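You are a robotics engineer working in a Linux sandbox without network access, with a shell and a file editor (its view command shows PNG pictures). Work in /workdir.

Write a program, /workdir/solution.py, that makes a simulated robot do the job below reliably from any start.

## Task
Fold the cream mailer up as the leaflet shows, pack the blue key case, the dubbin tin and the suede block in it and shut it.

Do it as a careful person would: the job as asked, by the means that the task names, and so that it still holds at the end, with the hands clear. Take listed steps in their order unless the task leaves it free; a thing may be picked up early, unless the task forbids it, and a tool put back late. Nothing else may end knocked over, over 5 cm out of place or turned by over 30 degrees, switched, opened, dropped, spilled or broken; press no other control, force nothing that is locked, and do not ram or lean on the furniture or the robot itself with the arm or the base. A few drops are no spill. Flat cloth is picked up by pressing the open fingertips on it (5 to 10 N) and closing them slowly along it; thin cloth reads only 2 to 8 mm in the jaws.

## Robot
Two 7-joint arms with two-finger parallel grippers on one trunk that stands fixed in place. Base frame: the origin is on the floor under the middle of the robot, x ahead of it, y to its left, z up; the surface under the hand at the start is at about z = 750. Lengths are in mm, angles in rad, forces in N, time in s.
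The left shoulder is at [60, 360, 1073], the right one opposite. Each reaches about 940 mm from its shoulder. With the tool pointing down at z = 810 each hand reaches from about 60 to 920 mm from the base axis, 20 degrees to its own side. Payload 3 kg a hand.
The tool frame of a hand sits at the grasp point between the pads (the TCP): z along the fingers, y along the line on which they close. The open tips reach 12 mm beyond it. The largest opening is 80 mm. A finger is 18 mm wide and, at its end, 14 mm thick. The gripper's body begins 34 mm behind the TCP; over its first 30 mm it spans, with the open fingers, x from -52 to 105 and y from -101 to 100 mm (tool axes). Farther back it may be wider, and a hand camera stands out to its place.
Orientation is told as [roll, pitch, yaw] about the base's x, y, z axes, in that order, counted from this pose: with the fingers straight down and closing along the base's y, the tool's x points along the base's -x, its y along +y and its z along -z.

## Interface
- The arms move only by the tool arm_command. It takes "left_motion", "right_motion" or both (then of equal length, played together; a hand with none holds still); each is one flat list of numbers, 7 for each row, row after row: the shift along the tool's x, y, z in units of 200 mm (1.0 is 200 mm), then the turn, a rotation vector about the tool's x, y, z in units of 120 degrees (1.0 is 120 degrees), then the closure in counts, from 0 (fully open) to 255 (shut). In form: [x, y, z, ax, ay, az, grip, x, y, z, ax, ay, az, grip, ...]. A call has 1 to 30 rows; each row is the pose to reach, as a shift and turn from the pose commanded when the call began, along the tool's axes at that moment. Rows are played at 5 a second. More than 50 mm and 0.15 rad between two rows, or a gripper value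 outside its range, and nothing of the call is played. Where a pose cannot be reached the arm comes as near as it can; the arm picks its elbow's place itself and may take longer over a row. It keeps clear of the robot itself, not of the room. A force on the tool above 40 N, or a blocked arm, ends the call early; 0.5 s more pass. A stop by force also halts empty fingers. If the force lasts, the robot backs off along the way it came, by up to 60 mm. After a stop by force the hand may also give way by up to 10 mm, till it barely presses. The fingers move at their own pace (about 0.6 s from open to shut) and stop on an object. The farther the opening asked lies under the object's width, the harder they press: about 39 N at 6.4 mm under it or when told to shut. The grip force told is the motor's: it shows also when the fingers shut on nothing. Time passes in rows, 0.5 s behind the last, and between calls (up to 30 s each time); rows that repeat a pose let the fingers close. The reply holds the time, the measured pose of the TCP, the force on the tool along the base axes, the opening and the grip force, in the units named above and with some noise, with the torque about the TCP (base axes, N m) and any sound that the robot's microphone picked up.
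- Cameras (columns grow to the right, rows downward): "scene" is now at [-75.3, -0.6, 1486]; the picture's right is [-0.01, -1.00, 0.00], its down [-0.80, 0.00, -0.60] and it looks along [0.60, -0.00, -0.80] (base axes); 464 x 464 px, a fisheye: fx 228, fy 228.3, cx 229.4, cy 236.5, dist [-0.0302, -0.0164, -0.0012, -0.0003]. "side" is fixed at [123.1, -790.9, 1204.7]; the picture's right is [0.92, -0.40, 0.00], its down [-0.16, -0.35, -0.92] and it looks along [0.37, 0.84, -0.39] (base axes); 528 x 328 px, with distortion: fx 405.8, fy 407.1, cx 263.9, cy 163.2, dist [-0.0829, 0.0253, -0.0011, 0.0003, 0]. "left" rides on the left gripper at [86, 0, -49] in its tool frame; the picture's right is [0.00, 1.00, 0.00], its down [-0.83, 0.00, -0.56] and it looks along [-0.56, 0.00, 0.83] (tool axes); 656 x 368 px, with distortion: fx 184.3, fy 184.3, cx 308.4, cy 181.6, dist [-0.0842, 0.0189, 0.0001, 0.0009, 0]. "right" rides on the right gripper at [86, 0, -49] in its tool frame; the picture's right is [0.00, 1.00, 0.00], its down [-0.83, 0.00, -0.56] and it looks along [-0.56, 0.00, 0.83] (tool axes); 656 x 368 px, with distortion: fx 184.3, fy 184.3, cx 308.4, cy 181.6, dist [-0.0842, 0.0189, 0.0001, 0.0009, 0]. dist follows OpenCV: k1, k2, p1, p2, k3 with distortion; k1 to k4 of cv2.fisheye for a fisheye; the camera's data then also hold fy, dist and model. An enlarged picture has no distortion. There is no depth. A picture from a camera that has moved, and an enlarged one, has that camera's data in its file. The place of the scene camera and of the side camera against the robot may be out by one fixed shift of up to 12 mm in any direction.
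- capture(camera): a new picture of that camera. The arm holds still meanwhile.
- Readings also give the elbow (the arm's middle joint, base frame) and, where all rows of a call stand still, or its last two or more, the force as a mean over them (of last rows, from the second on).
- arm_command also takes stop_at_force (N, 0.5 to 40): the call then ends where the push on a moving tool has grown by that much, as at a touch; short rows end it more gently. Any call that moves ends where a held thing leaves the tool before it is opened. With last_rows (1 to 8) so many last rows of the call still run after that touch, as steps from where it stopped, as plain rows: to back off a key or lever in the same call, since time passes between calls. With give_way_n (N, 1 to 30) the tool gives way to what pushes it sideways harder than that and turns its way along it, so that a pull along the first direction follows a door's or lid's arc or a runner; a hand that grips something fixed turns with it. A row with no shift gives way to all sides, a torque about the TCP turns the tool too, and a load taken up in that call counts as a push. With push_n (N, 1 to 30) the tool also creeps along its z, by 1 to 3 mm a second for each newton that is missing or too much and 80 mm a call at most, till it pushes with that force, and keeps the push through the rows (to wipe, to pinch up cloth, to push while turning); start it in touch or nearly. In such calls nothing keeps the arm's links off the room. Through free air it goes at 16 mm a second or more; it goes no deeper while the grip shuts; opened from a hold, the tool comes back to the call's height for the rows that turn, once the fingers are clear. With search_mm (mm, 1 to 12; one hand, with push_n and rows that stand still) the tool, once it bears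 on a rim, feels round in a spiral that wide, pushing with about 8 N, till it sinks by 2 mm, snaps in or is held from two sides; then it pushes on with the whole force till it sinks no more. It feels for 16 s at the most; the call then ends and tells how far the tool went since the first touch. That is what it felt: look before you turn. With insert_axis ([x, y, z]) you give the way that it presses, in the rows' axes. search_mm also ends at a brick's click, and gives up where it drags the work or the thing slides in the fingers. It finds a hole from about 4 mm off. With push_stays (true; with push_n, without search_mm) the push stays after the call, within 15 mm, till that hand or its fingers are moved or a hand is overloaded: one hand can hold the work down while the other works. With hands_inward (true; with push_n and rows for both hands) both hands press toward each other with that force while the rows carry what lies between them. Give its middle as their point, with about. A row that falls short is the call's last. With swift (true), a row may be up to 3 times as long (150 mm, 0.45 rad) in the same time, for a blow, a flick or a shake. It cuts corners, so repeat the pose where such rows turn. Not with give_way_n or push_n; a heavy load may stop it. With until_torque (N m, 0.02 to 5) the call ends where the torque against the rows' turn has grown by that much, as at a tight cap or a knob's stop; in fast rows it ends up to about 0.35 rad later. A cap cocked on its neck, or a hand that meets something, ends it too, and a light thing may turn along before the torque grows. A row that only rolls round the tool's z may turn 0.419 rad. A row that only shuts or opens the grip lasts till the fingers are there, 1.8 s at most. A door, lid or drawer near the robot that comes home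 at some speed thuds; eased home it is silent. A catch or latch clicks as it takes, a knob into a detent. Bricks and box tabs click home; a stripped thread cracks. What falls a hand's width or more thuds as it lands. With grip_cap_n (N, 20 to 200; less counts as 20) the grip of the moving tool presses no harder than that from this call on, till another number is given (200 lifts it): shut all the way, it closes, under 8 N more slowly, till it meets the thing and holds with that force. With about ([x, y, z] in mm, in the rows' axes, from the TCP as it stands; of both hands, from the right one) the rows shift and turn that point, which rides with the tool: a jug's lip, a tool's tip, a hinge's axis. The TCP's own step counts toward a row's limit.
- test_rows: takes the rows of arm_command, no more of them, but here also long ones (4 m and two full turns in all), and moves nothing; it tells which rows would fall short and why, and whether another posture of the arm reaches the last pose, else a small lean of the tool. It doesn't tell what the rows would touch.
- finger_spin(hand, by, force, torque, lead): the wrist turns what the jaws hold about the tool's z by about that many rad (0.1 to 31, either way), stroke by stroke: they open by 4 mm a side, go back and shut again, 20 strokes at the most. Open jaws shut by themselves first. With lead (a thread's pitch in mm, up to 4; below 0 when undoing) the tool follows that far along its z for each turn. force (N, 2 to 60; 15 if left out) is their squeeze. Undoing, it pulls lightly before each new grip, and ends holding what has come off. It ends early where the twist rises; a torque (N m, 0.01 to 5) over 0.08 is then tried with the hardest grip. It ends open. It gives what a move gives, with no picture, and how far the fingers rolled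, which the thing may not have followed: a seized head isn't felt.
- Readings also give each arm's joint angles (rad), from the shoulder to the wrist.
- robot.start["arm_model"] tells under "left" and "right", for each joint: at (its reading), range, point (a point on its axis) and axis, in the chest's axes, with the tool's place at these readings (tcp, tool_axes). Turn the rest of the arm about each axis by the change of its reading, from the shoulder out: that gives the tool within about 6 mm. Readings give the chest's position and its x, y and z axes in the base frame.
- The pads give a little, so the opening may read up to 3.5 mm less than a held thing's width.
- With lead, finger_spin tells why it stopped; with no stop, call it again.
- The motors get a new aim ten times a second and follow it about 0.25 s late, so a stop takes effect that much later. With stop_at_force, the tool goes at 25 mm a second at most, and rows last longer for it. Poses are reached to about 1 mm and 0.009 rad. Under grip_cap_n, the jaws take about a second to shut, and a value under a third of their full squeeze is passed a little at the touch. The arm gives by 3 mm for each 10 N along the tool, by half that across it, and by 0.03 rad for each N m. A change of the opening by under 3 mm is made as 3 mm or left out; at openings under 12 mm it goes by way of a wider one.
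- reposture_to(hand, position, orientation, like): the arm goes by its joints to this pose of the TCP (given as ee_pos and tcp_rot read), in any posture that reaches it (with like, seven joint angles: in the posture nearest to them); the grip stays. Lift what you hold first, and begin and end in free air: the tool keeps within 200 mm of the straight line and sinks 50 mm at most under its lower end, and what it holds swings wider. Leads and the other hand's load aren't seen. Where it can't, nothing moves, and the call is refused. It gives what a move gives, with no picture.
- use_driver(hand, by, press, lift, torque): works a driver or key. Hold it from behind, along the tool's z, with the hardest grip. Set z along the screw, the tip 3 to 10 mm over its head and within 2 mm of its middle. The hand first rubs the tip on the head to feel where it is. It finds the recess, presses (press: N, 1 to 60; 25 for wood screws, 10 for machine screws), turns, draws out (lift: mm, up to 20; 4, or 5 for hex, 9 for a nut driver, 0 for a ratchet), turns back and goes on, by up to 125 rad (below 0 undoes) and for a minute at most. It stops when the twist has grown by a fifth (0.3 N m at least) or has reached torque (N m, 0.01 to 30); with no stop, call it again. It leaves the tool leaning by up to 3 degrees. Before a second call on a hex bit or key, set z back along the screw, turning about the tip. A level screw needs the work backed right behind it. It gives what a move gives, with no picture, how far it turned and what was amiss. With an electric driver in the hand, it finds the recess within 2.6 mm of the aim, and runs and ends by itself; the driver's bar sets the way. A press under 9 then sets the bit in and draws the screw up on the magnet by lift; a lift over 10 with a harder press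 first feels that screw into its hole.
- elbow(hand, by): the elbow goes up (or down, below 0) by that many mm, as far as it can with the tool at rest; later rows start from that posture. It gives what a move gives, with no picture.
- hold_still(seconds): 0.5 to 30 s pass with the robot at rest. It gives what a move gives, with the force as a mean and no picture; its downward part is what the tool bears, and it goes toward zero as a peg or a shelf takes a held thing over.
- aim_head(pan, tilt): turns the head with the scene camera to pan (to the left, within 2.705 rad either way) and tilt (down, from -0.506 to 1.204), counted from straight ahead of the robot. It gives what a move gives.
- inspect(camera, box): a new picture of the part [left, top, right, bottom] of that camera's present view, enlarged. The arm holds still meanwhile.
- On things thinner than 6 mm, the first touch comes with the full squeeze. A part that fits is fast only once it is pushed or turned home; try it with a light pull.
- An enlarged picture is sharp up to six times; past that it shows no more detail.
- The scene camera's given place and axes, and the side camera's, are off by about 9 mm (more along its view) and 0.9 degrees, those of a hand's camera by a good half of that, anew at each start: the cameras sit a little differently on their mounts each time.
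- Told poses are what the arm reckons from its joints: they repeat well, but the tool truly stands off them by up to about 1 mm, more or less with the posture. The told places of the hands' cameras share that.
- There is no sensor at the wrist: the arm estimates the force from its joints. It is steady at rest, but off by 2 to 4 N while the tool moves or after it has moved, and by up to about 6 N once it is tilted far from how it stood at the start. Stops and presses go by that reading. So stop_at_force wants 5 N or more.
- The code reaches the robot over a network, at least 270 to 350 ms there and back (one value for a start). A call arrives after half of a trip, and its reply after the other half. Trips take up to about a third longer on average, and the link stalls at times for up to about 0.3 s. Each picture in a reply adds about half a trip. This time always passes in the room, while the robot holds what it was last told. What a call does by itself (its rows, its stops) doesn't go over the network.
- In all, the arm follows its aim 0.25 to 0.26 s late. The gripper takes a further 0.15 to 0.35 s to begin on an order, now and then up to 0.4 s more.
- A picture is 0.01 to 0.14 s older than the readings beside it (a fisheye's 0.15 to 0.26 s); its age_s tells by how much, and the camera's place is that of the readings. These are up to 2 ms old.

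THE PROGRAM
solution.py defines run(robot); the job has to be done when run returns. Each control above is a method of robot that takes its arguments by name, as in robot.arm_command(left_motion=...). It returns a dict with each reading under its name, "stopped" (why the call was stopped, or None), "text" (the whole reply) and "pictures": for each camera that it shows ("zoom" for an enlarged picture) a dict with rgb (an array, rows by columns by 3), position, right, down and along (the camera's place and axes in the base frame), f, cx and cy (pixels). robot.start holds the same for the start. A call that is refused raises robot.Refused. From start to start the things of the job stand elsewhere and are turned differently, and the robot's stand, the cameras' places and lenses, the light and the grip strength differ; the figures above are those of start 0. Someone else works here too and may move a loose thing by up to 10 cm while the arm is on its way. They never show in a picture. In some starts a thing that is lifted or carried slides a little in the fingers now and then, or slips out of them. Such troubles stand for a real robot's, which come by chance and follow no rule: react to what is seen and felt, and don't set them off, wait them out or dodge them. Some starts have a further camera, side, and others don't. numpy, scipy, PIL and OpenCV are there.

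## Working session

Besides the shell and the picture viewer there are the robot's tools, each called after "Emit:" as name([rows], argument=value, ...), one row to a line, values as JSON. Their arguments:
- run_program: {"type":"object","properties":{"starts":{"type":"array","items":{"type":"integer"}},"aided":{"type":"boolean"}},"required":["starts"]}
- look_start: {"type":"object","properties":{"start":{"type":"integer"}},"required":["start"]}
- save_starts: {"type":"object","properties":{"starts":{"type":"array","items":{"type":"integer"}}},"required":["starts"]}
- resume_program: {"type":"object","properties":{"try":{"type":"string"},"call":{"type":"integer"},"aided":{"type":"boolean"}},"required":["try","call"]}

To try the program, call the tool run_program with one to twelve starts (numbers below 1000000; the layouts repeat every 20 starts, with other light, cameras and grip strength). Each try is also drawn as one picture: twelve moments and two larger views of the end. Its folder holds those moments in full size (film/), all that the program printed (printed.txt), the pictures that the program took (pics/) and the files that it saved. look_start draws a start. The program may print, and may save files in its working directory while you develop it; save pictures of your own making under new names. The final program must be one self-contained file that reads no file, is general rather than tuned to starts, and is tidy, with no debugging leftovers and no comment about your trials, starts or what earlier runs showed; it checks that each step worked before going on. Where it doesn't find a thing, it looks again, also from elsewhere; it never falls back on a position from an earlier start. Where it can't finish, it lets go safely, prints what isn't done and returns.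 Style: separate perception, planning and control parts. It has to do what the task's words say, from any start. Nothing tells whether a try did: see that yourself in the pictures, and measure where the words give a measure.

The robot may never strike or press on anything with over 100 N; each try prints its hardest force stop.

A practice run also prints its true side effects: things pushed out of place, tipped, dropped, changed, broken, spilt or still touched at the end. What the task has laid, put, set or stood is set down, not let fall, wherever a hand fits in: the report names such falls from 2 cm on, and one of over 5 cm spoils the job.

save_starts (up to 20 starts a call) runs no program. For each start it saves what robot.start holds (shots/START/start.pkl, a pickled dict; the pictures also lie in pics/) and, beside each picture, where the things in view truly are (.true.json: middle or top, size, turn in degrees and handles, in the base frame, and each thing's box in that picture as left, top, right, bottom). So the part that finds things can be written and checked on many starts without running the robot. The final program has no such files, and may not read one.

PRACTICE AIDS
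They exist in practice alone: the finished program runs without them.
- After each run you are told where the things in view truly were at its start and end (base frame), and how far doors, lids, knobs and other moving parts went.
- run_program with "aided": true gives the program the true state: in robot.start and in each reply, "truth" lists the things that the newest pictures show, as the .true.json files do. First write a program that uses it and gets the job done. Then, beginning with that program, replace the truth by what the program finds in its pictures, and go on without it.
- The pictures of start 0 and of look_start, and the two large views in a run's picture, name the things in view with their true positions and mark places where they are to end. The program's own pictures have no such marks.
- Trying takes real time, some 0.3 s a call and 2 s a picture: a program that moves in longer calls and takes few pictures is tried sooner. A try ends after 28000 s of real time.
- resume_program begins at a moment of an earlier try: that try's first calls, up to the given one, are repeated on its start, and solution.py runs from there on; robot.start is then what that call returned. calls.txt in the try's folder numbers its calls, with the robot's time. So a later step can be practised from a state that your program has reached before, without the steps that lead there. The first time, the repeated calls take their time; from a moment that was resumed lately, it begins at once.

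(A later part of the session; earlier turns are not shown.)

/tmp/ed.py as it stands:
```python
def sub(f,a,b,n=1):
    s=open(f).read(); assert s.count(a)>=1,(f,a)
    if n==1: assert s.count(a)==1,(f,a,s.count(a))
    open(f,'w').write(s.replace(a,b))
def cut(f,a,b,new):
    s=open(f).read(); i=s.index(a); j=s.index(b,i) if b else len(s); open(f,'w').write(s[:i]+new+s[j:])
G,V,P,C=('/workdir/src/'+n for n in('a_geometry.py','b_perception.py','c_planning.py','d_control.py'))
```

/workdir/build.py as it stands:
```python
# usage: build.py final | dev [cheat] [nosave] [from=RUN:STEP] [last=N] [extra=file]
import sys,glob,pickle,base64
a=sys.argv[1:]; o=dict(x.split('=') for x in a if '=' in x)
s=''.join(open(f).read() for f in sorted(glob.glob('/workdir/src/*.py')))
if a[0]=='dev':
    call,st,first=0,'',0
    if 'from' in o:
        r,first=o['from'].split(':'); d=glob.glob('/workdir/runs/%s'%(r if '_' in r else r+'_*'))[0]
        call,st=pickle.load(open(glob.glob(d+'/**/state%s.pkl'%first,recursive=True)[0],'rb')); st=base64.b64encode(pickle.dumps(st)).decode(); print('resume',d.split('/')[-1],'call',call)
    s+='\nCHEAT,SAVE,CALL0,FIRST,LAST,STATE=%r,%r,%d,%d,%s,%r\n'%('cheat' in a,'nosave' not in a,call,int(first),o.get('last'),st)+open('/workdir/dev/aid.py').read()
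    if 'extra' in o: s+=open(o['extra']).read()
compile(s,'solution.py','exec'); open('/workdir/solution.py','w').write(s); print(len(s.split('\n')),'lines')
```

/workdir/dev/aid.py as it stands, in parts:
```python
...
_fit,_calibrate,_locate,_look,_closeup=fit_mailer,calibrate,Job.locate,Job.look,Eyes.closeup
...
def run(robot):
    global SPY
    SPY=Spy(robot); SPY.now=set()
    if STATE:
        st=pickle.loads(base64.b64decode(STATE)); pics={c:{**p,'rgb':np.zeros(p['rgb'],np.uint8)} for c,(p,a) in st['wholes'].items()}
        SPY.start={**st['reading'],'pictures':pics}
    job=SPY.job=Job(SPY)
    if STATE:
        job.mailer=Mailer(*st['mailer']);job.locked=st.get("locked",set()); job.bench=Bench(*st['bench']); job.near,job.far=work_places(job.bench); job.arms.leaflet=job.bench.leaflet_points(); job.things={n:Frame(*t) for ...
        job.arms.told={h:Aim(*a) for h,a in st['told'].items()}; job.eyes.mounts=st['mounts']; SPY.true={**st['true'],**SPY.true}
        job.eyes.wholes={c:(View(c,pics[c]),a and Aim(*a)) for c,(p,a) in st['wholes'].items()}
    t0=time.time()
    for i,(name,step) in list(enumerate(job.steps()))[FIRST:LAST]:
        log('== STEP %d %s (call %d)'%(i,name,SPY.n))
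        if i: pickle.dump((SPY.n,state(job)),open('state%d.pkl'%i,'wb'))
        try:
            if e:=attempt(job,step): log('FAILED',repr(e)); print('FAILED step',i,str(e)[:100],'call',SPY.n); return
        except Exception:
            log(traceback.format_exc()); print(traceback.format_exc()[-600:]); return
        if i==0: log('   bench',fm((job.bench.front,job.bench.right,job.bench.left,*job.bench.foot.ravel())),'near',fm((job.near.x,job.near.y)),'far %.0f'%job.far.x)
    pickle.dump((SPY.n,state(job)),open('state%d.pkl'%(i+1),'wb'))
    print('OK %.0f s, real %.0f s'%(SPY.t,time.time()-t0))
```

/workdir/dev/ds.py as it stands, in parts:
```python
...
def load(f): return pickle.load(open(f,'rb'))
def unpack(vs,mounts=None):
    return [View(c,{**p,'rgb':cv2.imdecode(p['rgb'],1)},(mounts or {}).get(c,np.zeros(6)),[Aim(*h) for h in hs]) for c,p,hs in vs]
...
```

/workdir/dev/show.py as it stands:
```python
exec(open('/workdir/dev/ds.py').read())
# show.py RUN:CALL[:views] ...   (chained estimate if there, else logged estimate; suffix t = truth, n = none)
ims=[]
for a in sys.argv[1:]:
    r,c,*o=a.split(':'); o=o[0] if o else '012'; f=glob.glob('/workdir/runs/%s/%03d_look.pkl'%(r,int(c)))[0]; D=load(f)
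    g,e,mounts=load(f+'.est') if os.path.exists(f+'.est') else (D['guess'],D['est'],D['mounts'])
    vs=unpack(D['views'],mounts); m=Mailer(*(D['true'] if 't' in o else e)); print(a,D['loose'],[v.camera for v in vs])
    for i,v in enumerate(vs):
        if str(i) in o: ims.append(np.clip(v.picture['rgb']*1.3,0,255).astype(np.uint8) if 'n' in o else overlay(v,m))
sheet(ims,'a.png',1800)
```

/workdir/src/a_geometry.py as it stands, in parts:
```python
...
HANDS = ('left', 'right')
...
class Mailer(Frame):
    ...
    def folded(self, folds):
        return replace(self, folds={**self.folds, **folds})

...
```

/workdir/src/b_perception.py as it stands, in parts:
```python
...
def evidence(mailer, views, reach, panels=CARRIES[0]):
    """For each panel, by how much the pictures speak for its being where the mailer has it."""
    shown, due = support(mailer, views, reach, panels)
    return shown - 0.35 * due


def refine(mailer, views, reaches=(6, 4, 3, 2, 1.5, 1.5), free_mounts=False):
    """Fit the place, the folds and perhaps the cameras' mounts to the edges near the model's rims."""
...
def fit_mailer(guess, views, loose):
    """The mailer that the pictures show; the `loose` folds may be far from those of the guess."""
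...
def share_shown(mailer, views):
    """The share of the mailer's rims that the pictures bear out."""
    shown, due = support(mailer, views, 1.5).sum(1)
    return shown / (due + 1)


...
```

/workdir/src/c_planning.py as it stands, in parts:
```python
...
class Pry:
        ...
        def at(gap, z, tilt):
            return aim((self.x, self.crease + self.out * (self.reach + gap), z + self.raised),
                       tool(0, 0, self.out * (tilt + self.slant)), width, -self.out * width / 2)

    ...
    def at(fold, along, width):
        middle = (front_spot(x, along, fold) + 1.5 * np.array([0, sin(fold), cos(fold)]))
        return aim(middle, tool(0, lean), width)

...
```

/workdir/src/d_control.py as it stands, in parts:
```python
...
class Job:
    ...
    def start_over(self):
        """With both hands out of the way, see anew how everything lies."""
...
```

```bash
cd /workdir && python3 - <<'E'
exec(open('/tmp/ed.py').read())
sub('build.py',"st=base64.b64encode","st['arm_model']=pickle.load(open('/workdir/shots/17/start.pkl','rb'))['arm_model']; st['over']='call' in o; call=int(o.get('call',call)); st=base64.b64encode")
sub('dev/aid.py',"SPY.start={**st['reading'],'pictures':pics}","SPY.start={**st['reading'],'pictures':pics,'arm_model':robot.start.get('arm_model',st['arm_model'])}")
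sub('dev/aid.py',"    t0=time.time()\n","""        job.arms.clicks=2*len(job.locked)
        if st['over']:
            job.arms.reading=SPY.hold_still(seconds=0.5); job.arms.told={h:job.arms.at(h) for h in HANDS}
            job.start_over()
    t0=time.time()
""")
E
python3 build.py dev from=053_start49:6 call=354 last=7
```

```text
resume 053_start49 call 354
2401 lines
```

Emit:
resume_program(try="053_start49", call=354, aided=true)

```text
start 49: the program ran to its end; ended at 872 s after 34 calls; force stops 0; side effects: none; picture: runs/054_start49/film.png
truly, at the start (base frame, mm): cream mailer middle [514.0, 136.0, 751.0], turned 147.0 degrees; blue key case middle [490.0, 380.0, 758.0], turned 68.0 degrees; cream mailer inside top [511.0, 133.0, 753.0], turned 147.0 degrees; dubbin tin middle [646.0, -102.0, 758.0], turned -90.0 degrees; suede block middle [573.0, -176.0, 758.0], turned -5.0 degrees; cream mailer right front ear middle [463.0, 271.0, 751.0], turned to -0.0 degrees (shut 90.0, open 0.0); cream mailer right outer wall middle [409.0, 204.0, 751.0], turned to -0.0 degrees (shut 90.0, open 0.0); cream mailer front wall middle [561.0, 209.0, 751.0], turned to 0.0 degrees (shut 90.0, open 0.0); cream mailer right wall top middle [381.0, 222.0, 751.0], turned to 0.0 degrees (shut 90.0, open 0.0); cream mailer right inner wall middle [353.0, 240.0, 751.0], turned to 0.0 degrees (shut 90.0, open 0.0); cream mailer right back ear middle [371.0, 127.0, 751.0], turned to 0.0 degrees (shut 90.0, open 0.0); cream mailer left lid wing middle [508.0, -66.0, 751.0], turned to 0.0 degrees (shut 90.0, open 0.0); cream mailer left back ear middle [564.0, 2.0, 751.0], turned to 0.0 degrees (shut 90.0, open 0.0); cream mailer left front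 ear middle [657.0, 146.0, 751.0], turned to -0.0 degrees (shut 90.0, open 0.0); cream mailer back wall middle [466.0, 63.0, 751.0], turned to -0.0 degrees (shut 90.0, open 0.0); cream mailer left inner wall middle [674.0, 33.0, 751.0], turned to 0.0 degrees (shut 90.0, open 0.0)
truly, at the end (base frame, mm): cream mailer middle [499.0, 90.0, 751.0], turned -90.0 degrees; blue key case middle [487.0, 411.0, 758.0], turned 178.0 degrees; cream mailer inside top [503.0, 90.0, 753.0], turned -90.0 degrees; dubbin tin middle [666.0, -188.0, 758.0], turned -85.0 degrees; suede block middle [573.0, -176.0, 758.0], turned -5.0 degrees; cream mailer tuck flap middle [547.0, 91.0, 947.0], turned to 22.7 degrees (shut 90.0, open 0.0); cream mailer left lid wing middle [556.0, 195.0, 868.0], turned to 0.3 degrees (shut 90.0, open 0.0); cream mailer left wall top middle [498.0, 181.0, 813.0], turned to 89.0 degrees (shut 90.0, open 0.0); cream mailer lid middle [557.0, 91.0, 867.0], turned to -0.1 degrees (shut 90.0, open 0.0); cream mailer left outer wall middle [498.0, 184.0, 782.0], turned to 89.5 degrees (shut 90.0, open 0.0); cream mailer left inner wall middle [498.0, 177.0, 783.0], turned to 90.3 degrees (shut 90.0, open 0.0); cream mailer left front ear middle [467.0, 180.0, 781.0], turned to 89.5 degrees (shut 90.0, open 0.0); cream mailer left back ear middle [530.0, 181.0, 781.0], turned to 89.5 degrees (shut 90.0, open 0.0); cream mailer right lid wing middle [557.0, -14.0, 868.0], turned to 0.5 degrees (shut 90.0, open 0.0); cream mailer front wall middle [442.0, 90.0, 782.0], turned to 89.8 degrees (shut 90.0, open 0.0); cream mailer back wall middle [556.0, 91.0, 782.0], turned to 89.4 degrees (shut 90.0, open 0.0)
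truly, parts that move: cream mailer right front ear turns from 90 (shut) to 0 (open) degrees: -0 at the start, -10.5 to 161.8 on the way, 89.5 at the end; cream mailer right outer wall turns from 90 (shut) to 0 (open) degrees: -0 at the start, -0 to 90.4 on the way, 89.5 at the end; cream mailer front wall turns from 90 (shut) to 0 (open) degrees: 0 at the start, 0 to 142.4 on the way, 89.8 at the end; cream mailer right wall top turns from 90 (shut) to 0 (open) degrees: 0 at the start, -0.1 to 90.4 on the way, 89.9 at the end; cream mailer right inner wall turns from 90 (shut) to 0 (open) degrees: 0 at the start, 0 to 108.2 on the way, 89.4 at the end; cream mailer right back ear turns from 90 (shut) to 0 (open) degrees: 0 at the start, -16.8 to 149.9 on the way, 89.5 at the end; cream mailer left lid wing turns from 90 (shut) to 0 (open) degrees: 0 at the start, 0 to 0.4 on the way, 0.3 at the end; cream mailer left back ear turns from 90 (shut) to 0 (open) degrees: 0 at the start, -16.8 to 151.4 on the way, 89.5 at the end
OK 870 s, real 129 s
```

```bash
cd /workdir && f=$(find runs/054_start49 -name log.txt); sed -E 's/ (lb|lf|rb|rf|rI|rO|rT)=[0-9]+(\[[-+0-9]+\])?//g' $f | grep -v -E "reposture|stand_by|test" | cut -c1-170
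```

```text
   look 9s s0.63 at (499.2 91.1 -89.8) err (0.9 0.9 0.1) B=88 F=88 T=20 lI=52[-6] lO=49 lT=60[+8]
   blue key case by scene(2) at (487 411 -2) err (0.0 -0.4 0.5) z 8.0 tilt 0 local (-320 -11)
   dubbin tin by scene(2) at (666 -187 15) err (-0.5 0.6 -80.0) z 8.0 tilt 0 local (280 166)
   suede block by scene(2) at (571 -174 174) err (-2.0 1.5 -0.5) z 8.0 tilt 0 local (267 73)
== STEP 6 roll the left wall over (call 365)
#368 823s hold_front:2037 R(101.1 -58.3 124.4)(-2 -1 1) w54.0 | (-1 -1 1) y-0 t0 B=88 F=89 T=22 
#369 827s hold_front:2038 R(60.3 -56.8 37.2)(-1 -0 1) w2.9 g20 | (0 -0 2) y-0 t0 B=88 F=89 lI=58 
#371 832s roll_and_lock:2092 L(-250.2 -20.3 159.5)(1 2 -1) w0.0 g16 | (0 -0 2) y-0 t0 B=88 F=89 lT=52 
#372 837s roll_and_lock:2093 L(-71.9 -9.3 54.5)(-1 1 1) w46.6 | (1 -0 2) y-0 t0 F=89 lI=58 lO=88 lT=52 
#373 842s roll_and_lock:2094 L(-89.7 -10.0 28.3)(1 2 -1) w9.2 g20 | (1 -0 2) y-0 t0 F=89 lI=107 lO=89 lT=72 
#374 845s lock:2066 L(-89.4 -9.8 18.6)(0 1 4) w15.1 | (0 -0 2) y-0 t0 F=89 lI=98 lO=89 lT=81 heard: click, click 
#375 847s lock:2067 L(-89.7 -9.4 18.5)(-1 1 3) w9.4 g14 | (1 -0 2) y-0 t0 F=89 lI=98 lO=89 lT=81 
#376 849s lock:2072 L(-89.7 -9.6 18.4)(-0 4 1) w9.4 g14 | (1 -0 2) y-0 t0 F=89 lI=98 lO=89 lT=81 
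#377 851s lock:2073 L(-89.8 -9.8 18.5)(-0 2 2) w15.5 | (1 -0 2) y-0 t0 F=89 lI=97 lO=90 lT=81 
#378 853s lock:2075 L(-88.4 -9.4 17.3)(0 -3 20) w15.5 | (1 -0 2) y-0 t0 F=89 lI=91 lO=90 lT=89 
#379 854s lock:2076 L(-88.3 -9.3 17.3)(-1 -5 26) w15.5 | (1 -0 2) y-0 t0 F=89 lI=90 lO=90 lT=89 
#380 856s lock:2076 L(-88.2 -9.2 17.2)(-1 -6 28) w15.5 | (1 -0 2) y-0 t0 F=89 lI=90 lO=90 lT=90 
#381 859s roll_and_lock:2096 L(-99.3 -19.0 109.4)(0 1 -3) w50.4 | (0 -0 2) y-0 t0 F=89 lI=90 lO=89 lT=89 
#383 866s leave_front:2041 R(110.1 -57.3 123.9)(-2 1 1) w55.8 | (1 -0 1) y-0 t0 B=89 F=89 T=22 lT=89 
   look 6s s0.61 at (499.4 90.1 -89.7) err (0.4 0.8 -0.0) B=90 F=88 T=20 lI=78[-11] lO=89 lT=100[+11]
```

```bash
cd /workdir && python3 build.py dev from=053_start48:9 call=514
```

```text
resume 053_start48 call 514
2401 lines
```

Emit:
resume_program(try="053_start48", call=514, aided=true)

```text
start 48: the program ran to its end; ended at 1296 s after 83 calls; force stops 2, the hardest at 40 N; side effects: none; picture: runs/055_start48/film.png
truly, at the start (base frame, mm): cream mailer middle [489.0, 45.0, 751.0], turned -97.0 degrees; blue key case middle [472.0, 361.0, 758.0], turned 169.0 degrees; cream mailer inside top [493.0, 45.0, 753.0], turned -97.0 degrees; dubbin tin middle [385.0, -218.0, 758.0], turned -51.0 degrees; suede block middle [678.0, -237.0, 758.0], turned -14.0 degrees; cream mailer right lid wing middle [649.0, -79.0, 751.0], turned to 0.0 degrees (shut 90.0, open 0.0); cream mailer right back ear middle [561.0, -79.0, 751.0], turned to 0.0 degrees (shut 90.0, open 0.0); cream mailer right inner wall middle [467.0, -145.0, 751.0], turned to 0.0 degrees (shut 90.0, open 0.0); cream mailer left inner wall middle [511.0, 235.0, 751.0], turned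 to 0.0 degrees (shut 90.0, open 0.0); cream mailer left wall top middle [507.0, 202.0, 751.0], turned to 0.0 degrees (shut 90.0, open 0.0); cream mailer left back ear middle [587.0, 149.0, 751.0], turned to 0.0 degrees (shut 90.0, open 0.0); cream mailer right wall top middle [471.0, -112.0, 751.0], turned to 0.0 degrees (shut 90.0, open 0.0); cream mailer left outer wall middle [503.0, 168.0, 751.0], turned to -0.0 degrees (shut 90.0, open 0.0); cream mailer right outer wall middle [475.0, -78.0, 751.0], turned to -0.0 degrees (shut 90.0, open 0.0); cream mailer left lid wing middle [673.0, 129.0, 751.0], turned to 0.0 degrees (shut 90.0, open 0.0); cream mailer left front ear middle [417.0, 169.0, 751.0], turned to -0.0 degrees (shut 90.0, open 0.0)
truly, at the end (base frame, mm): cream mailer middle [568.0, -1.0, 751.0], turned -129.0 degrees; blue key case middle [596.0, 32.0, 761.0], turned 142.0 degrees; cream mailer inside top [571.0, -4.0, 753.0], turned -129.0 degrees; dubbin tin middle [547.0, -37.0, 761.0], turned -116.0 degrees; suede block middle [575.0, -5.0, 761.0], turned -39.0 degrees; cream mailer tuck flap middle [534.0, 27.0, 881.0], turned to 68.2 degrees (shut 90.0, open 0.0); cream mailer right lid wing middle [521.0, -62.0, 837.0], turned to 103.4 degrees (shut 90.0, open 0.0); cream mailer right wall top middle [511.0, -71.0, 812.0], turned to 92.6 degrees (shut 90.0, open 0.0); cream mailer left lid wing middle [620.0, 58.0, 837.0], turned to 97.8 degrees (shut 90.0, open 0.0); cream mailer lid middle [582.0, -13.0, 852.0], turned to 44.5 degrees (shut 90.0, open 0.0); cream mailer right back ear middle [535.0, -91.0, 781.0], turned to 89.5 degrees (shut 90.0, open 0.0); cream mailer right outer wall middle [508.0, -74.0, 782.0], turned to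 89.6 degrees (shut 90.0, open 0.0); cream mailer left wall top middle [625.0, 69.0, 813.0], turned to 89.2 degrees (shut 90.0, open 0.0); cream mailer right inner wall middle [513.0, -68.0, 782.0], turned to 86.7 degrees (shut 90.0, open 0.0); cream mailer left front ear middle [600.0, 88.0, 780.0], turned to 89.5 degrees (shut 90.0, open 0.0); cream mailer right front ear middle [486.0, -51.0, 780.0], turned to 89.5 degrees (shut 90.0, open 0.0)
truly, parts that move: cream mailer right lid wing turns from 90 (shut) to 0 (open) degrees: 0 at the start, 0 to 172 on the way, 103.4 at the end; cream mailer right back ear turns from 90 (shut) to 0 (open) degrees: 0 at the start, -19.2 to 151.2 on the way, 89.5 at the end; cream mailer right inner wall turns from 90 (shut) to 0 (open) degrees: 0 at the start, 0 to 108.7 on the way, 86.7 at the end; cream mailer left inner wall turns from 90 (shut) to 0 (open) degrees: 0 at the start, 0 to 106.9 on the way, 90.1 at the end; cream mailer left wall top turns from 90 (shut) to 0 (open) degrees: 0 at the start, -0.2 to 90.6 on the way, 89.2 at the end; cream mailer left back ear turns from 90 (shut) to 0 (open) degrees: 0 at the start, -19.2 to 149.7 on the way, 89.5 at the end; cream mailer right wall top turns from 90 (shut) to 0 (open) degrees: 0 at the start, -0.1 to 92.6 on the way, 92.6 at the end; cream mailer left outer wall turns from 90 (shut) to 0 (open) degrees: -0 at the start, -0 to 90.4 on the way, 89.6 at the end
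trouble at 553 the lid stands open
OK 1294 s, real 266 s
```

```bash
cd /workdir; f=$(find runs/055_start48 -name log.txt); sed -E 's/ (lb|lf|rb|rf|rI|rO|rT|lI|lO|lT)=[0-9]+(\[[-+0-9]+\])?//g' $f | grep -v -E "reposture|stand_by|test" | cut -c1-190
```

```text
   look 4s s0.67 at (501.3 9.8 -92.6) err (0.2 0.3 0.4) B=91 F=89 L=34 T=67 lW=98 rW=187[+84]
== STEP 9 shut the lid (call 522)
#533 1154s shut:2235 R(219.5 -30.2 169.7)(2 -1 2) w0.0 g16 | (-0 -0 1) y-0 t0 B=91 F=89 L=35 T=67 lW=98 rW=103 
#534 1158s shut:2236 R(149.0 -8.2 98.8)(4 3 2) w64.3 | (-0 -0 1) y-0 t0 B=91 F=89 L=35 T=67 lW=98 rW=103 
#535 1161s hold_box:2210 R(89.0 -8.5 72.4)(4 3 12) w64.3 | (-0 -0 1) y-0 t0 B=91 F=89 L=35 T=67 lW=98 rW=103 
#536 1162s hold_box:2211 R(87.8 -9.0 72.5)(4 3 18) w64.3 | (-0 -0 1) y-0 t0 B=91 F=89 L=35 T=67 lW=98 rW=103 
#538 1166s take_tuck:2202 L(-200.5 18.9 269.9)(2 -2 2) w0.0 g16 R(87.9 -9.0 72.5)(4 3 18) w64.3 | (-0 -0 1) y-0 t0 B=90 F=89 L=35 T=67 lW=98 rW=103 
#539 1171s take_tuck:2203 L(-29.4 -28.8 167.6)(2 0 3) w0.0 g16 R(87.9 -8.8 72.5)(3 2 16) w64.3 | (-0 -0 1) y-0 t0 B=90 F=89 L=35 T=67 lW=98 rW=103 
#540 1175s take_tuck:2204 L(-30.1 5.7 129.4)(-1 -2 6) w33.6 R(88.3 -8.7 71.6)(2 3 14) w64.3 | (-2 10 1) y-5 t0 F=89 L=40 T=113 lW=97 rW=103 
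#541 1176s take_tuck:2205 L(-30.1 -4.1 136.8)(-1 -1 4) w27.8 R(88.3 -8.6 71.6)(3 3 14) w64.3 | (-2 10 1) y-5 t0 F=89 L=40 T=91 lW=97 rW=103 
#542 1178s shut:2240 L(-28.7 -36.5 84.3)(-1 -3 1) w27.8 R(88.8 -8.7 71.6)(2 3 13) w64.6 | (-2 11 1) y-5 t0 F=89 L=72 T=87 lW=97 rW=103 
#543 1180s shut:2242 L(-29.3 -39.2 80.1)(-0 -2 2) w39.0 R(88.8 -8.7 71.6)(3 2 14) w64.3 | (-2 11 1) y-5 t0 F=89 L=71 T=83 lW=97 rW=103 
#544 1182s shut:2242 L(-28.9 -44.4 75.3)(-1 -3 2) w54.1 R(88.8 -8.7 71.6)(3 2 14) w64.3 | (-2 11 1) y-5 t0 F=89 L=71 T=76 lW=97 rW=103 
#545 1185s shut:2246 L(-27.4 -27.1 50.5)(-1 -10 17) w80.0 R(88.7 -8.7 71.6)(2 4 14) w64.6 | (-2 11 1) y-6 t0 F=91 L=84 T=66 lW=97 rW=103 
#546 1187s shut:2247 L(-29.3 -25.5 163.1)(1 0 1) w80.0 R(88.6 -8.5 71.6)(3 3 13) w64.6 | (-2 11 1) y-6 t0 B=91 F=90 L=48 T=67 lW=97 rW=103 
#548 1194s shut:2249 R(220.0 -29.7 170.7)(1 -1 0) w0.0 g20 | (-2 11 1) y-6 t0 B=90 F=90 L=48 T=67 lW=97 rW=103 
   look 3s s0.64 at (512.3 10.8 -98.9) err (0.5 0.4 0.1) B=91 F=90 L=47 T=67 lW=98 rW=104
TROUBLE Failed('the lid stands open')
#554 1205s back_off:1624 L(-277.5 -76.5 393.5)(1 -0 3) w80.0 | (-0 -0 1) y-0 t0 L=48 T=67 lW=97 rW=103 
#555 1207s back_off:1624 L(-294.7 -79.8 531.6)(1 -0 3) w80.0 | (-0 -0 1) y-0 t0 L=48 T=67 rW=103 
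#556 1208s back_off:1624 R(309.4 15.8 394.7)(2 1 -1) w80.0 | (-0 -0 1) y-0 t0 L=48 T=67 rW=103 
#557 1210s back_off:1624 R(326.8 18.0 531.8)(3 1 0) w80.0 | (-0 -0 1) y-0 t0  
   look 4s s0.65 at (512.4 10.8 -98.9) err (0.5 0.4 0.1) B=91 F=90 L=47 T=67 lW=98 rW=104
#573 1244s shut:2235 R(219.8 -31.7 170.6)(2 0 -0) w0.0 g18 | (-0 -0 1) y-0 t0 B=90 F=90 L=48 T=67 lW=97 rW=103 
#574 1248s shut:2236 R(149.0 -8.1 98.0)(6 3 2) w64.3 | (-0 -0 1) y-0 t0 B=90 F=90 L=48 T=67 lW=97 rW=103 
#575 1251s hold_box:2210 R(88.5 -7.5 72.3)(4 4 14) w64.3 | (-0 -0 1) y-0 t0 B=90 F=90 L=48 T=67 lW=97 rW=103 
#578 1256s take_tuck:2202 L(-199.2 20.3 270.0)(2 1 3) w0.0 g19 R(88.6 -7.6 72.3)(4 4 12) w64.3 | (-0 -0 1) y-0 t0 B=90 F=90 L=48 T=67 lW=97 rW=103 
#579 1261s take_tuck:2203 L(-29.5 -50.1 146.4)(0 -0 2) w0.0 g19 R(88.6 -7.3 72.3)(4 2 13) w64.3 | (-0 -0 1) y-0 t0 F=90 L=48 T=67 lW=97 rW=103 
#580 1264s take_tuck:2204 L(-31.9 -7.8 118.5)(-4 -4 6) w33.6 R(90.1 -6.2 71.4)(7 4 12) w64.3 | (1 35 1) y-18 t0 F=90 L=57 T=68 lW=97 rW=105 
#581 1266s take_tuck:2205 L(-30.2 -18.8 121.0)(1 -2 0) w27.5 R(90.1 -6.2 71.4)(7 3 12) w64.3 | (1 35 1) y-18 t0 F=90 L=57 T=67 lW=97 rW=105 
#582 1268s shut:2240 L(-29.5 -35.7 84.4)(-0 -1 1) w27.8 R(90.1 -6.3 71.4)(6 4 11) w64.3 | (0 35 1) y-18 t0 F=90 L=59 T=76 lW=97 rW=105 
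#583 1269s shut:2242 L(-30.2 -39.5 80.3)(-1 -1 1) w38.7 R(90.0 -6.3 71.4)(6 3 12) w64.3 | (0 35 1) y-18 t0 F=90 L=58 T=76 lW=97 rW=106 
#584 1271s shut:2242 L(-29.3 -45.1 75.0)(1 -1 1) w53.8 R(90.0 -6.3 71.4)(6 3 12) w64.3 | (0 36 1) y-18 t0 F=90 L=58 T=77 lW=97 rW=106 
#585 1274s shut:2246 L(-31.1 -25.5 44.7)(-5 -4 5) w79.4 R(90.3 -5.5 71.7)(6 4 11) w64.6 | (3 57 1) y-30 t0 F=90 L=72 T=115 lW=97 rW=105 
#586 1276s shut:2247 L(-30.4 -26.3 163.4)(1 1 1) w80.0 R(90.2 -5.8 71.8)(7 4 12) w64.6 | (3 57 1) y-30 t0 B=89 F=90 L=44 T=68 lW=97 rW=103 
#588 1283s shut:2249 R(220.1 -29.6 169.7)(2 -1 -1) w0.0 g19 | (3 57 1) y-30 t0 B=89 F=90 L=44 T=68 lW=97 rW=103 
   look 3s s0.48 at (568.3 -1.9 -129.3) err (0.6 1.1 -0.3) B=90 F=90 L=92[+47] T=83[+15] lW=91[-6] rW=100
   look 3s s0.46 at (568.9 -1.7 -129.3) err (0.0 1.4 -0.3) B=90 F=89 L=92[+47] T=83[+15] lW=91[-5] rW=101
```

View /workdir/runs/055_start48/film.png

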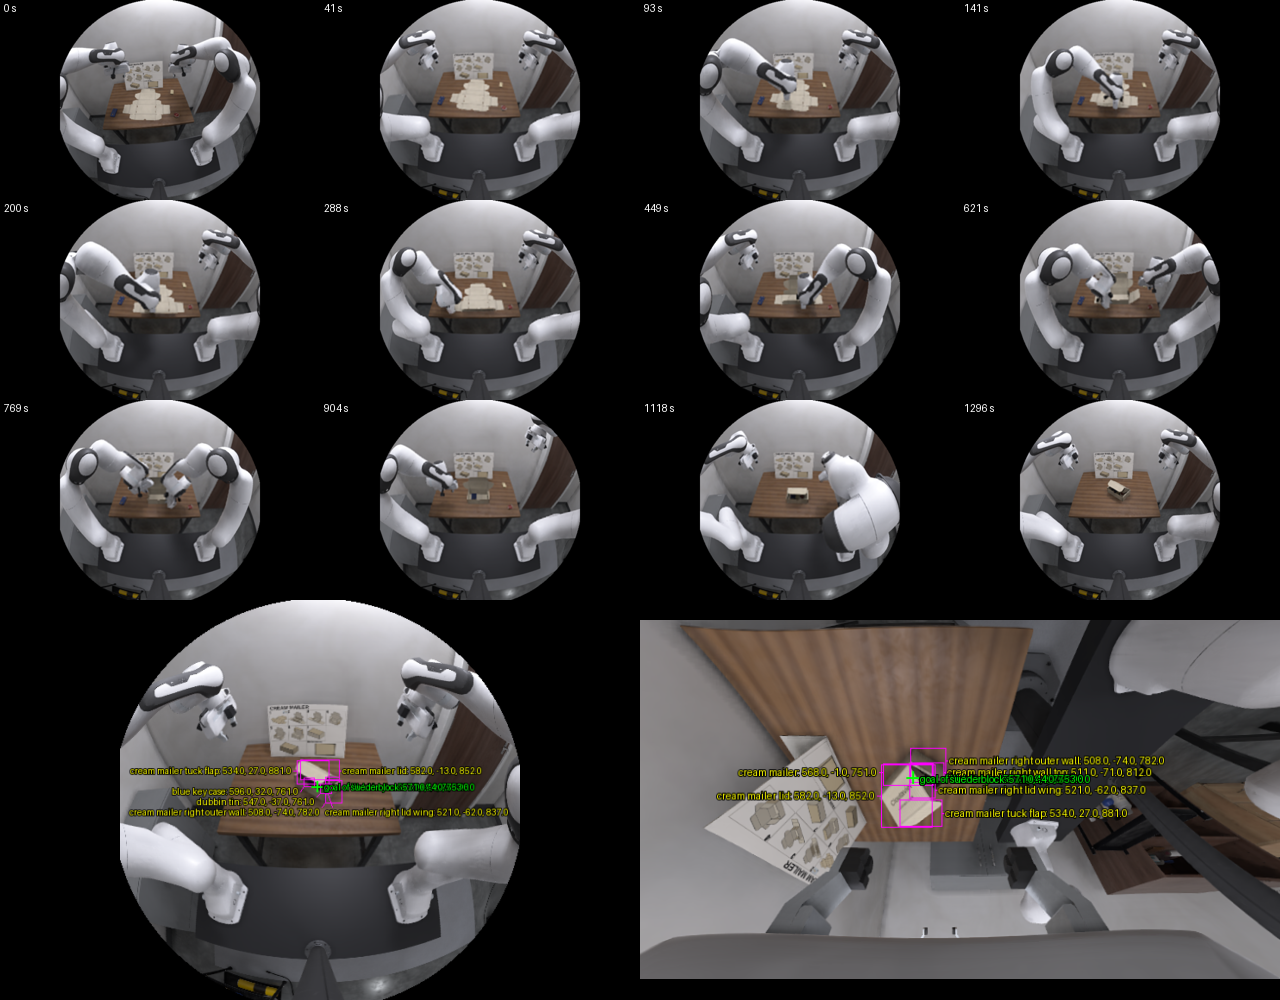

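```bash
cd /workdir && grep -n "^def \|^class " src/b_perception.py | tr '\n' ' '; echo; sed -n '/^def shown_edges/,/^def find_flat_blank/p' src/b_perception.py | head -5; awk '/^class EdgeFit|^def model_edges|^def visible/{p=1} p' src/b_perception.py | head -5; cat dev/ds.py
```

```text
7:class View: 63:def sample(image, pixels): 68:class TopView: 88:def filled(shape, polygons, grow=0): 96:def disc(radius): 100:def find_flat_blank(view): 120:def sides_of(panel): 128:def rim_points(spacing=5.0): 144:def is_carried(name, by): 154:def card_along_rays(eye, points, motions): 166:class Rims: 226:def support(mailer, views, reach, panels=CARRIES[0]): 230:def evidence(mailer, views, reach, panels=CARRIES[0]): 236:def refine(mailer, views, reaches=(6, 4, 3, 2, 1.5, 1.5), free_mounts=False): 281:def search_place(mailer, view, panels=CARRIES[0]): 304:def search_fold(mailer, views, name): 318:def fit_mailer(guess, views, loose): 334:def share_shown(mailer, views): 340:def calibrate(blank, views): 350:def run_around(flags, index): 356:def find_bench(view, blank): 386:def likeness(name, colours): 395:def thing_rim(name): 407:def fit_thing(view, name, guess, ground): 426:def find_on_table(view, name, near, reach, mailer, bench): 453:def find_in_box(view, name, mailer): 
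import pickle,glob,sys,re,time,os
exec(''.join(open(f).read() for f in ('/workdir/src/a_geometry.py','/workdir/src/b_perception.py','/workdir/src/c_planning.py')))
np.set_printoptions(precision=1,suppress=True,linewidth=200)
def load(f): return pickle.load(open(f,'rb'))
def unpack(vs,mounts=None):
    return [View(c,{**p,'rgb':cv2.imdecode(p['rgb'],1)},(mounts or {}).get(c,np.zeros(6)),[Aim(*h) for h in hs]) for c,p,hs in vs]
def sheet(ims,name,w=1600):
    rows=[];cur=[]
    for im in ims:
        if cur and sum(i.shape[1] for i in cur)+im.shape[1]>w: rows.append(cur);cur=[]
        cur.append(im)
    rows.append(cur); out=[]
    for r in rows:
        h=max(i.shape[0] for i in r); o=np.hstack([np.pad(i,((0,h-i.shape[0]),(0,0),(0,0))) for i in r]); out.append(np.pad(o,((0,0),(0,w-o.shape[1]),(0,0))))
    cv2.imwrite('/workdir/pics/'+name,np.vstack(out)[...,::-1])
def overlay(v,m,k=1,reach=1.5):
    im=cv2.resize(v.picture['rgb'],None,fx=k,fy=k,interpolation=cv2.INTER_CUBIC); im=np.clip(im*1.3,0,255).astype(np.uint8); r=Rims(v,m); o,p=r.match(reach)
    for px,s,q in zip(r.pixels,r.stark,p): cv2.circle(im,tuple(np.round(((px+.5)*k-.5)*8).astype(int)),8,((0,255,0) if s else (0,200,255)) if q>.35 else ((255,0,0) if s else (255,0,255)),-1,shift=3)
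    return im
def perr(e,t): return np.array([*t.to_local(e.origin)[:2],wrap(e.yaw-t.yaw)])
def calib(d):
    D=load(glob.glob(d+'/*_calib.pkl')[0]); mounts={c:np.zeros(6) for c in('scene',*HANDS)}; vs=unpack(D['views'],mounts)
    m=calibrate(Mailer(*D['guess']),vs); return D,vs,m,mounts
```

```bash
cd /workdir && sed -n 120,348p src/b_perception.py
```

```text
def sides_of(panel):
    """The ends of each side of a panel, and the direction out of the panel."""
    corners = np.array(panel.outline, float)
    for first, last in zip(corners, np.roll(corners, -1, axis=0)):
        normal = (last - first)[::-1] * (1, -1) / np.linalg.norm(last - first)
        yield first, last, normal * np.sign(normal @ (first - corners.mean(0)))


def rim_points(spacing=5.0):
    """Points round each panel: panel, place, outward direction and the crease there (or 0)."""
    found = []
    for index, (name, panel) in enumerate(PANELS.items()):
        joined = [(max(index, number), np.float32(other.outline))
                  for number, (called, other) in enumerate(PANELS.items())
                  if name == other.parent or called == panel.parent]
        for first, last, outward in sides_of(panel):
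            count = round(np.linalg.norm(last - first) / spacing)
            for place in first + np.outer(np.arange(count) + 0.5, last - first) / max(count, 1):
                crease = max(number * (cv2.pointPolygonTest(outline, place + outward, False) > 0)
                             for number, outline in joined)
                found.append((index, (*place, BOARD / 2), (*outward, 0), crease))
    return [np.array(column) for column in zip(*found)]


def is_carried(name, by):
    return name == by or name is not None and is_carried(PANELS[name].parent, by)


RIM_PANEL, RIM_PLACE, RIM_OUTWARD, RIM_CREASE = rim_points()
CARRIES = np.array([[is_carried(name, by) for name in PANELS] for by in PANELS])
BOUNDS = np.array([np.resize([(*outward, -outward @ first) for first, _, outward in sides_of(panel)],
                             (9, 3)) for panel in PANELS.values()])


def card_along_rays(eye, points, motions):
    """For each panel and point, how far toward the eye the line of sight meets it (else nan)."""
    rotations, shifts = motions[:, :3, :3], motions[:, None, :3, 3]
    local = (points - shifts) @ rotations
    ray = (eye - shifts) @ rotations - local
    share = (BOARD / 2 - local[..., 2]) / ray[..., 2]
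    hit = local + share[..., None] * ray
    hit[..., 2] = 1
    inside = (hit @ BOUNDS.transpose(0, 2, 1)).max(2) < 0
    return np.where(inside, share * np.linalg.norm(eye - points, axis=1), np.nan)


class Rims:
    """The rims of the card's pale faces that a camera would see of a mailer."""

    def __init__(self, view, mailer, panels=CARRIES[0]):
        self.view = view
        eye, motions = view.pose()[0], mailer.motions()
        fold = np.array([mailer.folds[name] for name in PANELS])[RIM_CREASE]
        chosen = panels[RIM_PANEL] & ((RIM_CREASE == 0) | (np.abs(fold) > 25))
        panel, fold, cut = RIM_PANEL[chosen], fold[chosen, None], RIM_CREASE[chosen] == 0
        rotations = motions[panel, :3, :3]
        points = np.einsum('nij,nj->ni', rotations, RIM_PLACE[chosen]) + motions[panel, :3, 3]
        outward = np.einsum('nij,nj->ni', rotations, RIM_OUTWARD[chosen])
        sight = (eye - points) / np.linalg.norm(eye - points, axis=1, keepdims=True)
        side = np.sign((sight * rotations[..., 2]).sum(1, keepdims=True))
        face = side * rotations[..., 2]
        inset = np.maximum(side, -0.5) * np.tan(np.radians(np.minimum(fold, 120) / 2))
        points += BOARD / 2 * (face - inset * outward)

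        pixels = view.project(points)
        moves = np.stack([view.project(points + axis) - pixels for axis in np.eye(3)], axis=2)
        along = np.einsum('nij,nj->ni', moves, np.cross(face, outward))
        normals = along[:, ::-1] * (1, -1) / (np.linalg.norm(along, axis=1, keepdims=True) + 1e-9)
        rates = np.einsum('ni,nij->nj', normals, moves)
        edge_on = cut * np.maximum((sight * outward).sum(1), 0)
        sign = np.sign((rates * (outward - edge_on[:, None] * face)).sum(1, keepdims=True))
        scales = np.linalg.norm(rates, axis=1) + 1e-9
        bare = np.isnan(card_along_rays(eye, points + 3.5 * sign * rates / scales[:, None], motions))
        seen = (view.contains(pixels, 4) & ((points - eye) @ view.pose()[1][:, 2] > 20)
                & (np.linalg.norm(along, axis=1) > 0.25 * scales) & ~view.behind_hands(points)
                & ~(card_along_rays(eye, points - 2.5 * outward, motions) > 0.5).any(0))
        self.stark = (bare.all(0) | (BOARD * edge_on * scales > 1.2))[seen]
        self.paler = self.stark & (points[seen, 2] < TABLE_Z + 100)
        self.weights = np.where(self.stark, 1.0, 0.4) * np.clip(5 * (sight * face).sum(1), 0.3, 1)[seen]
        self.panels, self.points, self.pixels = panel[seen], points[seen], pixels[seen]
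        self.normals, self.rates, self.scales = (sign * normals)[seen], (sign * rates)[seen], scales[seen]

    def match(self, reach):
        """For each rim point: how many pixels outward its edge shows, and how plainly (0 to 1)."""
        if not len(self.points):
            return np.zeros((2, 0))
        steps = np.arange(-15, 16.0)
        slopes = sample(self.view.slopes, self.pixels[:, None] + steps[:, None] * self.normals[:, None])
        falling = -np.einsum('nsi,ni->ns', slopes, self.normals)
        crossing = np.einsum('nsi,ni->ns', slopes, self.normals[:, ::-1] * (1, -1))
        edge = np.maximum(falling, -np.where(self.paler, 0.3, 1)[:, None] * falling)
        peak = (edge[:, 1:-1] >= edge[:, :-2]) & (edge[:, 1:-1] > edge[:, 2:])
        plain = np.tanh(np.maximum(edge - 0.7 * np.abs(crossing) - 0.02, 0)
                        / np.where(self.stark, 0.16, 0.06)[:, None])[:, 1:-1]
        plain *= peak * np.exp(-0.5 * (steps[1:-1] / np.hypot(reach * self.scales, 1)[:, None]) ** 2)
        rows, best = np.arange(len(edge)), plain.argmax(1)
        before, at, after = (edge[rows, best + step] for step in range(3))
        nudge = np.clip((after - before) / (4 * at - 2 * before - 2 * after + 1e-6), -0.5, 0.5)
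        return steps[best + 1] + nudge, plain[rows, best]

    def support(self, reach):
        """For each panel, the weight of its rim points that show and of all that should."""
        return np.array([np.bincount(self.panels, self.weights * share, len(PANELS))
                         for share in (self.match(reach)[1], 1)])


def support(mailer, views, reach, panels=CARRIES[0]):
    return sum(Rims(view, mailer, panels).support(reach) for view in views)


def evidence(mailer, views, reach, panels=CARRIES[0]):
    """For each panel, by how much the pictures speak for its being where the mailer has it."""
    shown, due = support(mailer, views, reach, panels)
    return shown - 0.35 * due


def refine(mailer, views, reaches=(6, 4, 3, 2, 1.5, 1.5), free_mounts=False):
    """Fit the place, the folds and perhaps the cameras' mounts to the edges near the model's rims."""
    cameras = sorted({view.camera for view in views})
    count = 2 + len(PANELS)
    spread = np.r_[20, 20, 5, np.full(len(PANELS) - 1, 1e-3 if free_mounts else 6),
                   np.tile([7, 7, 7, 0.6, 0.6, 0.6] if free_mounts else np.full(6, 1e-4), len(cameras))]
    mounts = {view.camera: view.mount for view in views}
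    change = np.r_[np.zeros(count), *(mounts[camera] * free_mounts for camera in cameras)]
    creases = np.array([(*(panel.crease or (0, 0)), BOARD / 2, 1) for panel in PANELS.values()])
    lines = np.array([np.cross((*panel.outward, 0), Z) if panel.parent else Z
                      for panel in PANELS.values()])
    for reach in reaches:
        motions = mailer.motions()[:, :3]
        pivots, axes = (np.einsum('kij,kj->ki', motions[..., :len(local.T)], local)
                        for local in (creases, lines))
        tables, misses, weights = [], [], []
        for view in views:
            rims = Rims(view, mailer)
            offsets, plain = rims.match(reach)
            eye, camera_axes = view.pose()
            table = np.zeros((len(offsets), len(spread)))
            table[:, :2] = rims.rates[:, :2]
            table[:, 2:count] = np.radians(CARRIES.T[rims.panels] * np.einsum(
                'nki,ni->nk', np.cross(axes, rims.points[:, None] - pivots), rims.rates))
            first = count + 6 * cameras.index(view.camera)
            table[:, first:first + 6] = -np.hstack([
                rims.rates @ camera_axes, np.radians(np.cross(rims.points - eye, rims.rates) @ camera_axes)])
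            noise = np.hypot(0.5, 0.5 * rims.scales)
            tables.append(table / noise[:, None])
            misses.append(offsets / noise)
            weights.append(rims.weights * plain / 3)
        table, miss, weight = map(np.concatenate, (tables, misses, weights))
        step = np.zeros(len(spread))
        for tolerance in (3 * reach, 1.5 * reach, reach, reach / 1.5):
            weighed = table.T * weight / (1 + ((miss - table @ step) / tolerance) ** 2)
            step = np.linalg.solve(weighed @ table + np.diag(spread ** -2.0),
                                   weighed @ miss - change / spread ** 2)
        change += step
        mailer = Mailer(mailer.x + step[0], mailer.y + step[1], wrap(mailer.yaw + step[2]), {
            name: mailer.folds[name] + more for name, more in zip(PANELS, np.r_[0, step[3:count]])})
        for camera, more in zip(cameras, step[count:].reshape(-1, 6)):
            mounts[camera] += more * free_mounts
    return mailer


def search_place(mailer, view, panels=CARRIES[0]):
    """The mailer shifted and turned to where its stark rims best meet the picture's edges."""
    rims = Rims(view, mailer, panels)
    picked = np.flatnonzero(rims.stark)
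    picked = picked[::len(picked) // 130 + 1]
    if len(picked) < 10:
        return mailer
    blur = 4 * np.median(rims.scales)
    slopes = view.slopes_at(blur) * blur
    local = mailer.to_local(rims.points[picked])
    shifts = np.array([(x, y, 0) for x in range(-120, 121, 8) for y in range(-120, 121, 8)])
    best = (-np.inf, mailer)
    for spin in range(-36, 37, 3):
        turned = replace(mailer, yaw=wrap(mailer.yaw + spin))
        pixels = view.project(turned.to_world(local) + shifts[:, None])
        falling = -(sample(slopes, pixels) * (rims.normals[picked] @ turn(Z, spin)[:2, :2])).sum(2)
        scores = (np.tanh(falling / 0.25) * view.contains(pixels)).mean(1)
        if scores.max() > best[0]:
            x, y, _ = mailer.origin + shifts[scores.argmax()]
            best = scores.max(), replace(turned, x=x, y=y)
    return best[1]


def search_fold(mailer, views, name):
    """The mailer with one fold set to the angle that the pictures speak for most."""
    names = [name, name.replace('top', 'inner')]
    index, expected = list(PANELS).index(name), np.mean([mailer.folds[each] for each in names])

    def merit(angle):
        each = evidence(mailer.folded(dict.fromkeys(names, angle)), views, 2.5, CARRIES[index])
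        return np.maximum(each, 0).sum() + min(each[index], 0) - abs(angle - expected) / 25

    widest = 181 if 'wing' in name else 96 if 'top' in name else 130
    angles = np.r_[expected, -8:widest:2 if name == 'back' or 'top' in name else 4]
    return mailer.folded(dict.fromkeys(names, max(angles, key=merit)))


def fit_mailer(guess, views, loose):
    """The mailer that the pictures show; the `loose` folds may be far from those of the guess."""
    def best(starts, reaches):
        return max((refine(start, views, reaches) for start in starts),
                   key=lambda fitted: evidence(fitted, views, 1.5).sum())

    kept = {name: guess.folds[name] for name in PANELS if name not in (*loose, 'front', 'back', 'lid')}
    steady = ~CARRIES[[name in loose for name in PANELS]].any(0)
    found = search_place(guess, views[0], steady if steady.sum() > 5 else CARRIES[0])
    mailer = searched = best([guess, found], (6, 4, 2)).folded(kept)
    for name in PANELS:
        if name in loose and 'inner' not in name:
            searched = search_fold(searched, views, name)
    return best([mailer, searched], (3, 2, 1.5, 1.5)).folded(kept)


def share_shown(mailer, views):
    """The share of the mailer's rims that the pictures bear out."""
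    shown, due = support(mailer, views, 1.5).sum(1)
    return shown / (due + 1)


def calibrate(blank, views):
    """Correct the cameras' mounts by the flat blank; the first view is the scene camera's."""
    by_scene, by_hands = (refine(search_place(blank, some[0]), some, (10, 6, 4, 3))
                          for some in (views[:1], views[1:]))
    apart = by_hands.to_world(BLANK_MIDDLE) - by_scene.to_world(BLANK_MIDDLE)
    views[0].mount[:3] += apart @ views[0].pose()[1]
    flat = Mailer(by_hands.x, by_hands.y, by_hands.yaw)
    return refine(flat, views, (10, 10, 6, 4, 3, 2, 1.5, 1.5, 1.5), free_mounts=True)
```

```bash
cd /workdir && cat > /tmp/t1.py <<'E'
exec(open('/workdir/dev/ds.py').read())
fs=sorted(glob.glob('runs/055_start48/*_look.pkl'))[-4:]+[sorted(glob.glob(f'runs/053_start{s}/*_look.pkl'))[-1] for s in (41,42,43,44,45,46,47,54,59)]
for f in fs:
    D=load(f); vs=unpack(D['views'],D['mounts']); e=Mailer(*D['est']); o=f'{f[5:]} true L{D["true"][3]["lid"]:.0f} est L{e.folds["lid"]:.0f}'
    for h in ({'lid':90,'tuck':90,'left wing':90,'right wing':90},{'lid':45,'tuck':67,'left wing':97,'right wing':103}):
        m=refine(e.folded(h),vs,(4,3,2,1.5)); o+=' | L%.0f T%.0f ev %.0f s%.2f'%(m.folds['lid'],m.folds['tuck'],evidence(m,vs,1.5).sum(),share_shown(m,vs))
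    m=fit_mailer(e.folded(h),vs,list(h)); o+=' | fit from open L%.0f T%.0f'%(m.folds['lid'],m.folds['tuck'])
    print(o)
E
python3 /tmp/t1.py; ls runs/055_start48/*_look.pkl | tail -1; python3 dev/show.py 055_start48:$(ls runs/055_start48/*_look.pkl | tail -1 | sed -E 's/.*\/([0-9]+)_.*/\1/')
```

```text
055_start48/553_look.pkl true L48 est L48 | L91 T84 ev 118 s0.49 | L48 T68 ev 251 s0.65 | fit from open L48 T68
055_start48/562_look.pkl true L48 est L48 | L91 T84 ev 119 s0.49 | L48 T68 ev 252 s0.65 | fit from open L48 T68
055_start48/593_look.pkl true L44 est L92 | L92 T90 ev 118 s0.48 | L42 T69 ev 255 s0.62 | fit from open L42 T69
055_start48/597_look.pkl true L44 est L92 | L92 T90 ev 111 s0.47 | L42 T69 ev 256 s0.62 | fit from open L42 T69
053_start41/468_look.pkl true L91 est L91 | L91 T84 ev 292 s0.74 | L42 T67 ev 87 s0.45 | fit from open L91 T83
053_start42/460_look.pkl true L91 est L91 | L91 T82 ev 292 s0.71 | L43 T65 ev 96 s0.46 | fit from open L91 T82
053_start43/638_look.pkl true L91 est L93 | L92 T90 ev 282 s0.68 | L42 T69 ev 58 s0.42 | fit from open L93 T82
053_start44/465_look.pkl true L91 est L91 | L91 T83 ev 304 s0.74 | L42 T67 ev 69 s0.43 | fit from open L91 T83
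053_start45/462_look.pkl true L91 est L91 | L91 T83 ev 248 s0.68 | L43 T68 ev 67 s0.43 | fit from open L91 T83
053_start46/502_look.pkl true L91 est L92 | L92 T90 ev 265 s0.71 | L43 T65 ev 88 s0.45 | fit from open L92 T84
053_start47/541_look.pkl true L91 est L91 | L91 T83 ev 260 s0.68 | L42 T68 ev 66 s0.43 | fit from open L91 T83
053_start54/484_look.pkl true L91 est L91 | L91 T83 ev 306 s0.73 | L43 T67 ev 92 s0.46 | fit from open L91 T83
053_start59/492_look.pkl true L91 est L92 | L92 T83 ev 311 s0.74 | L42 T68 ev 98 s0.46 | fit from open L92 T83
runs/055_start48/597_look.pkl
055_start48:597 ['lid', 'tuck', 'left wing', 'right wing'] ['scene', 'left', 'right']
```

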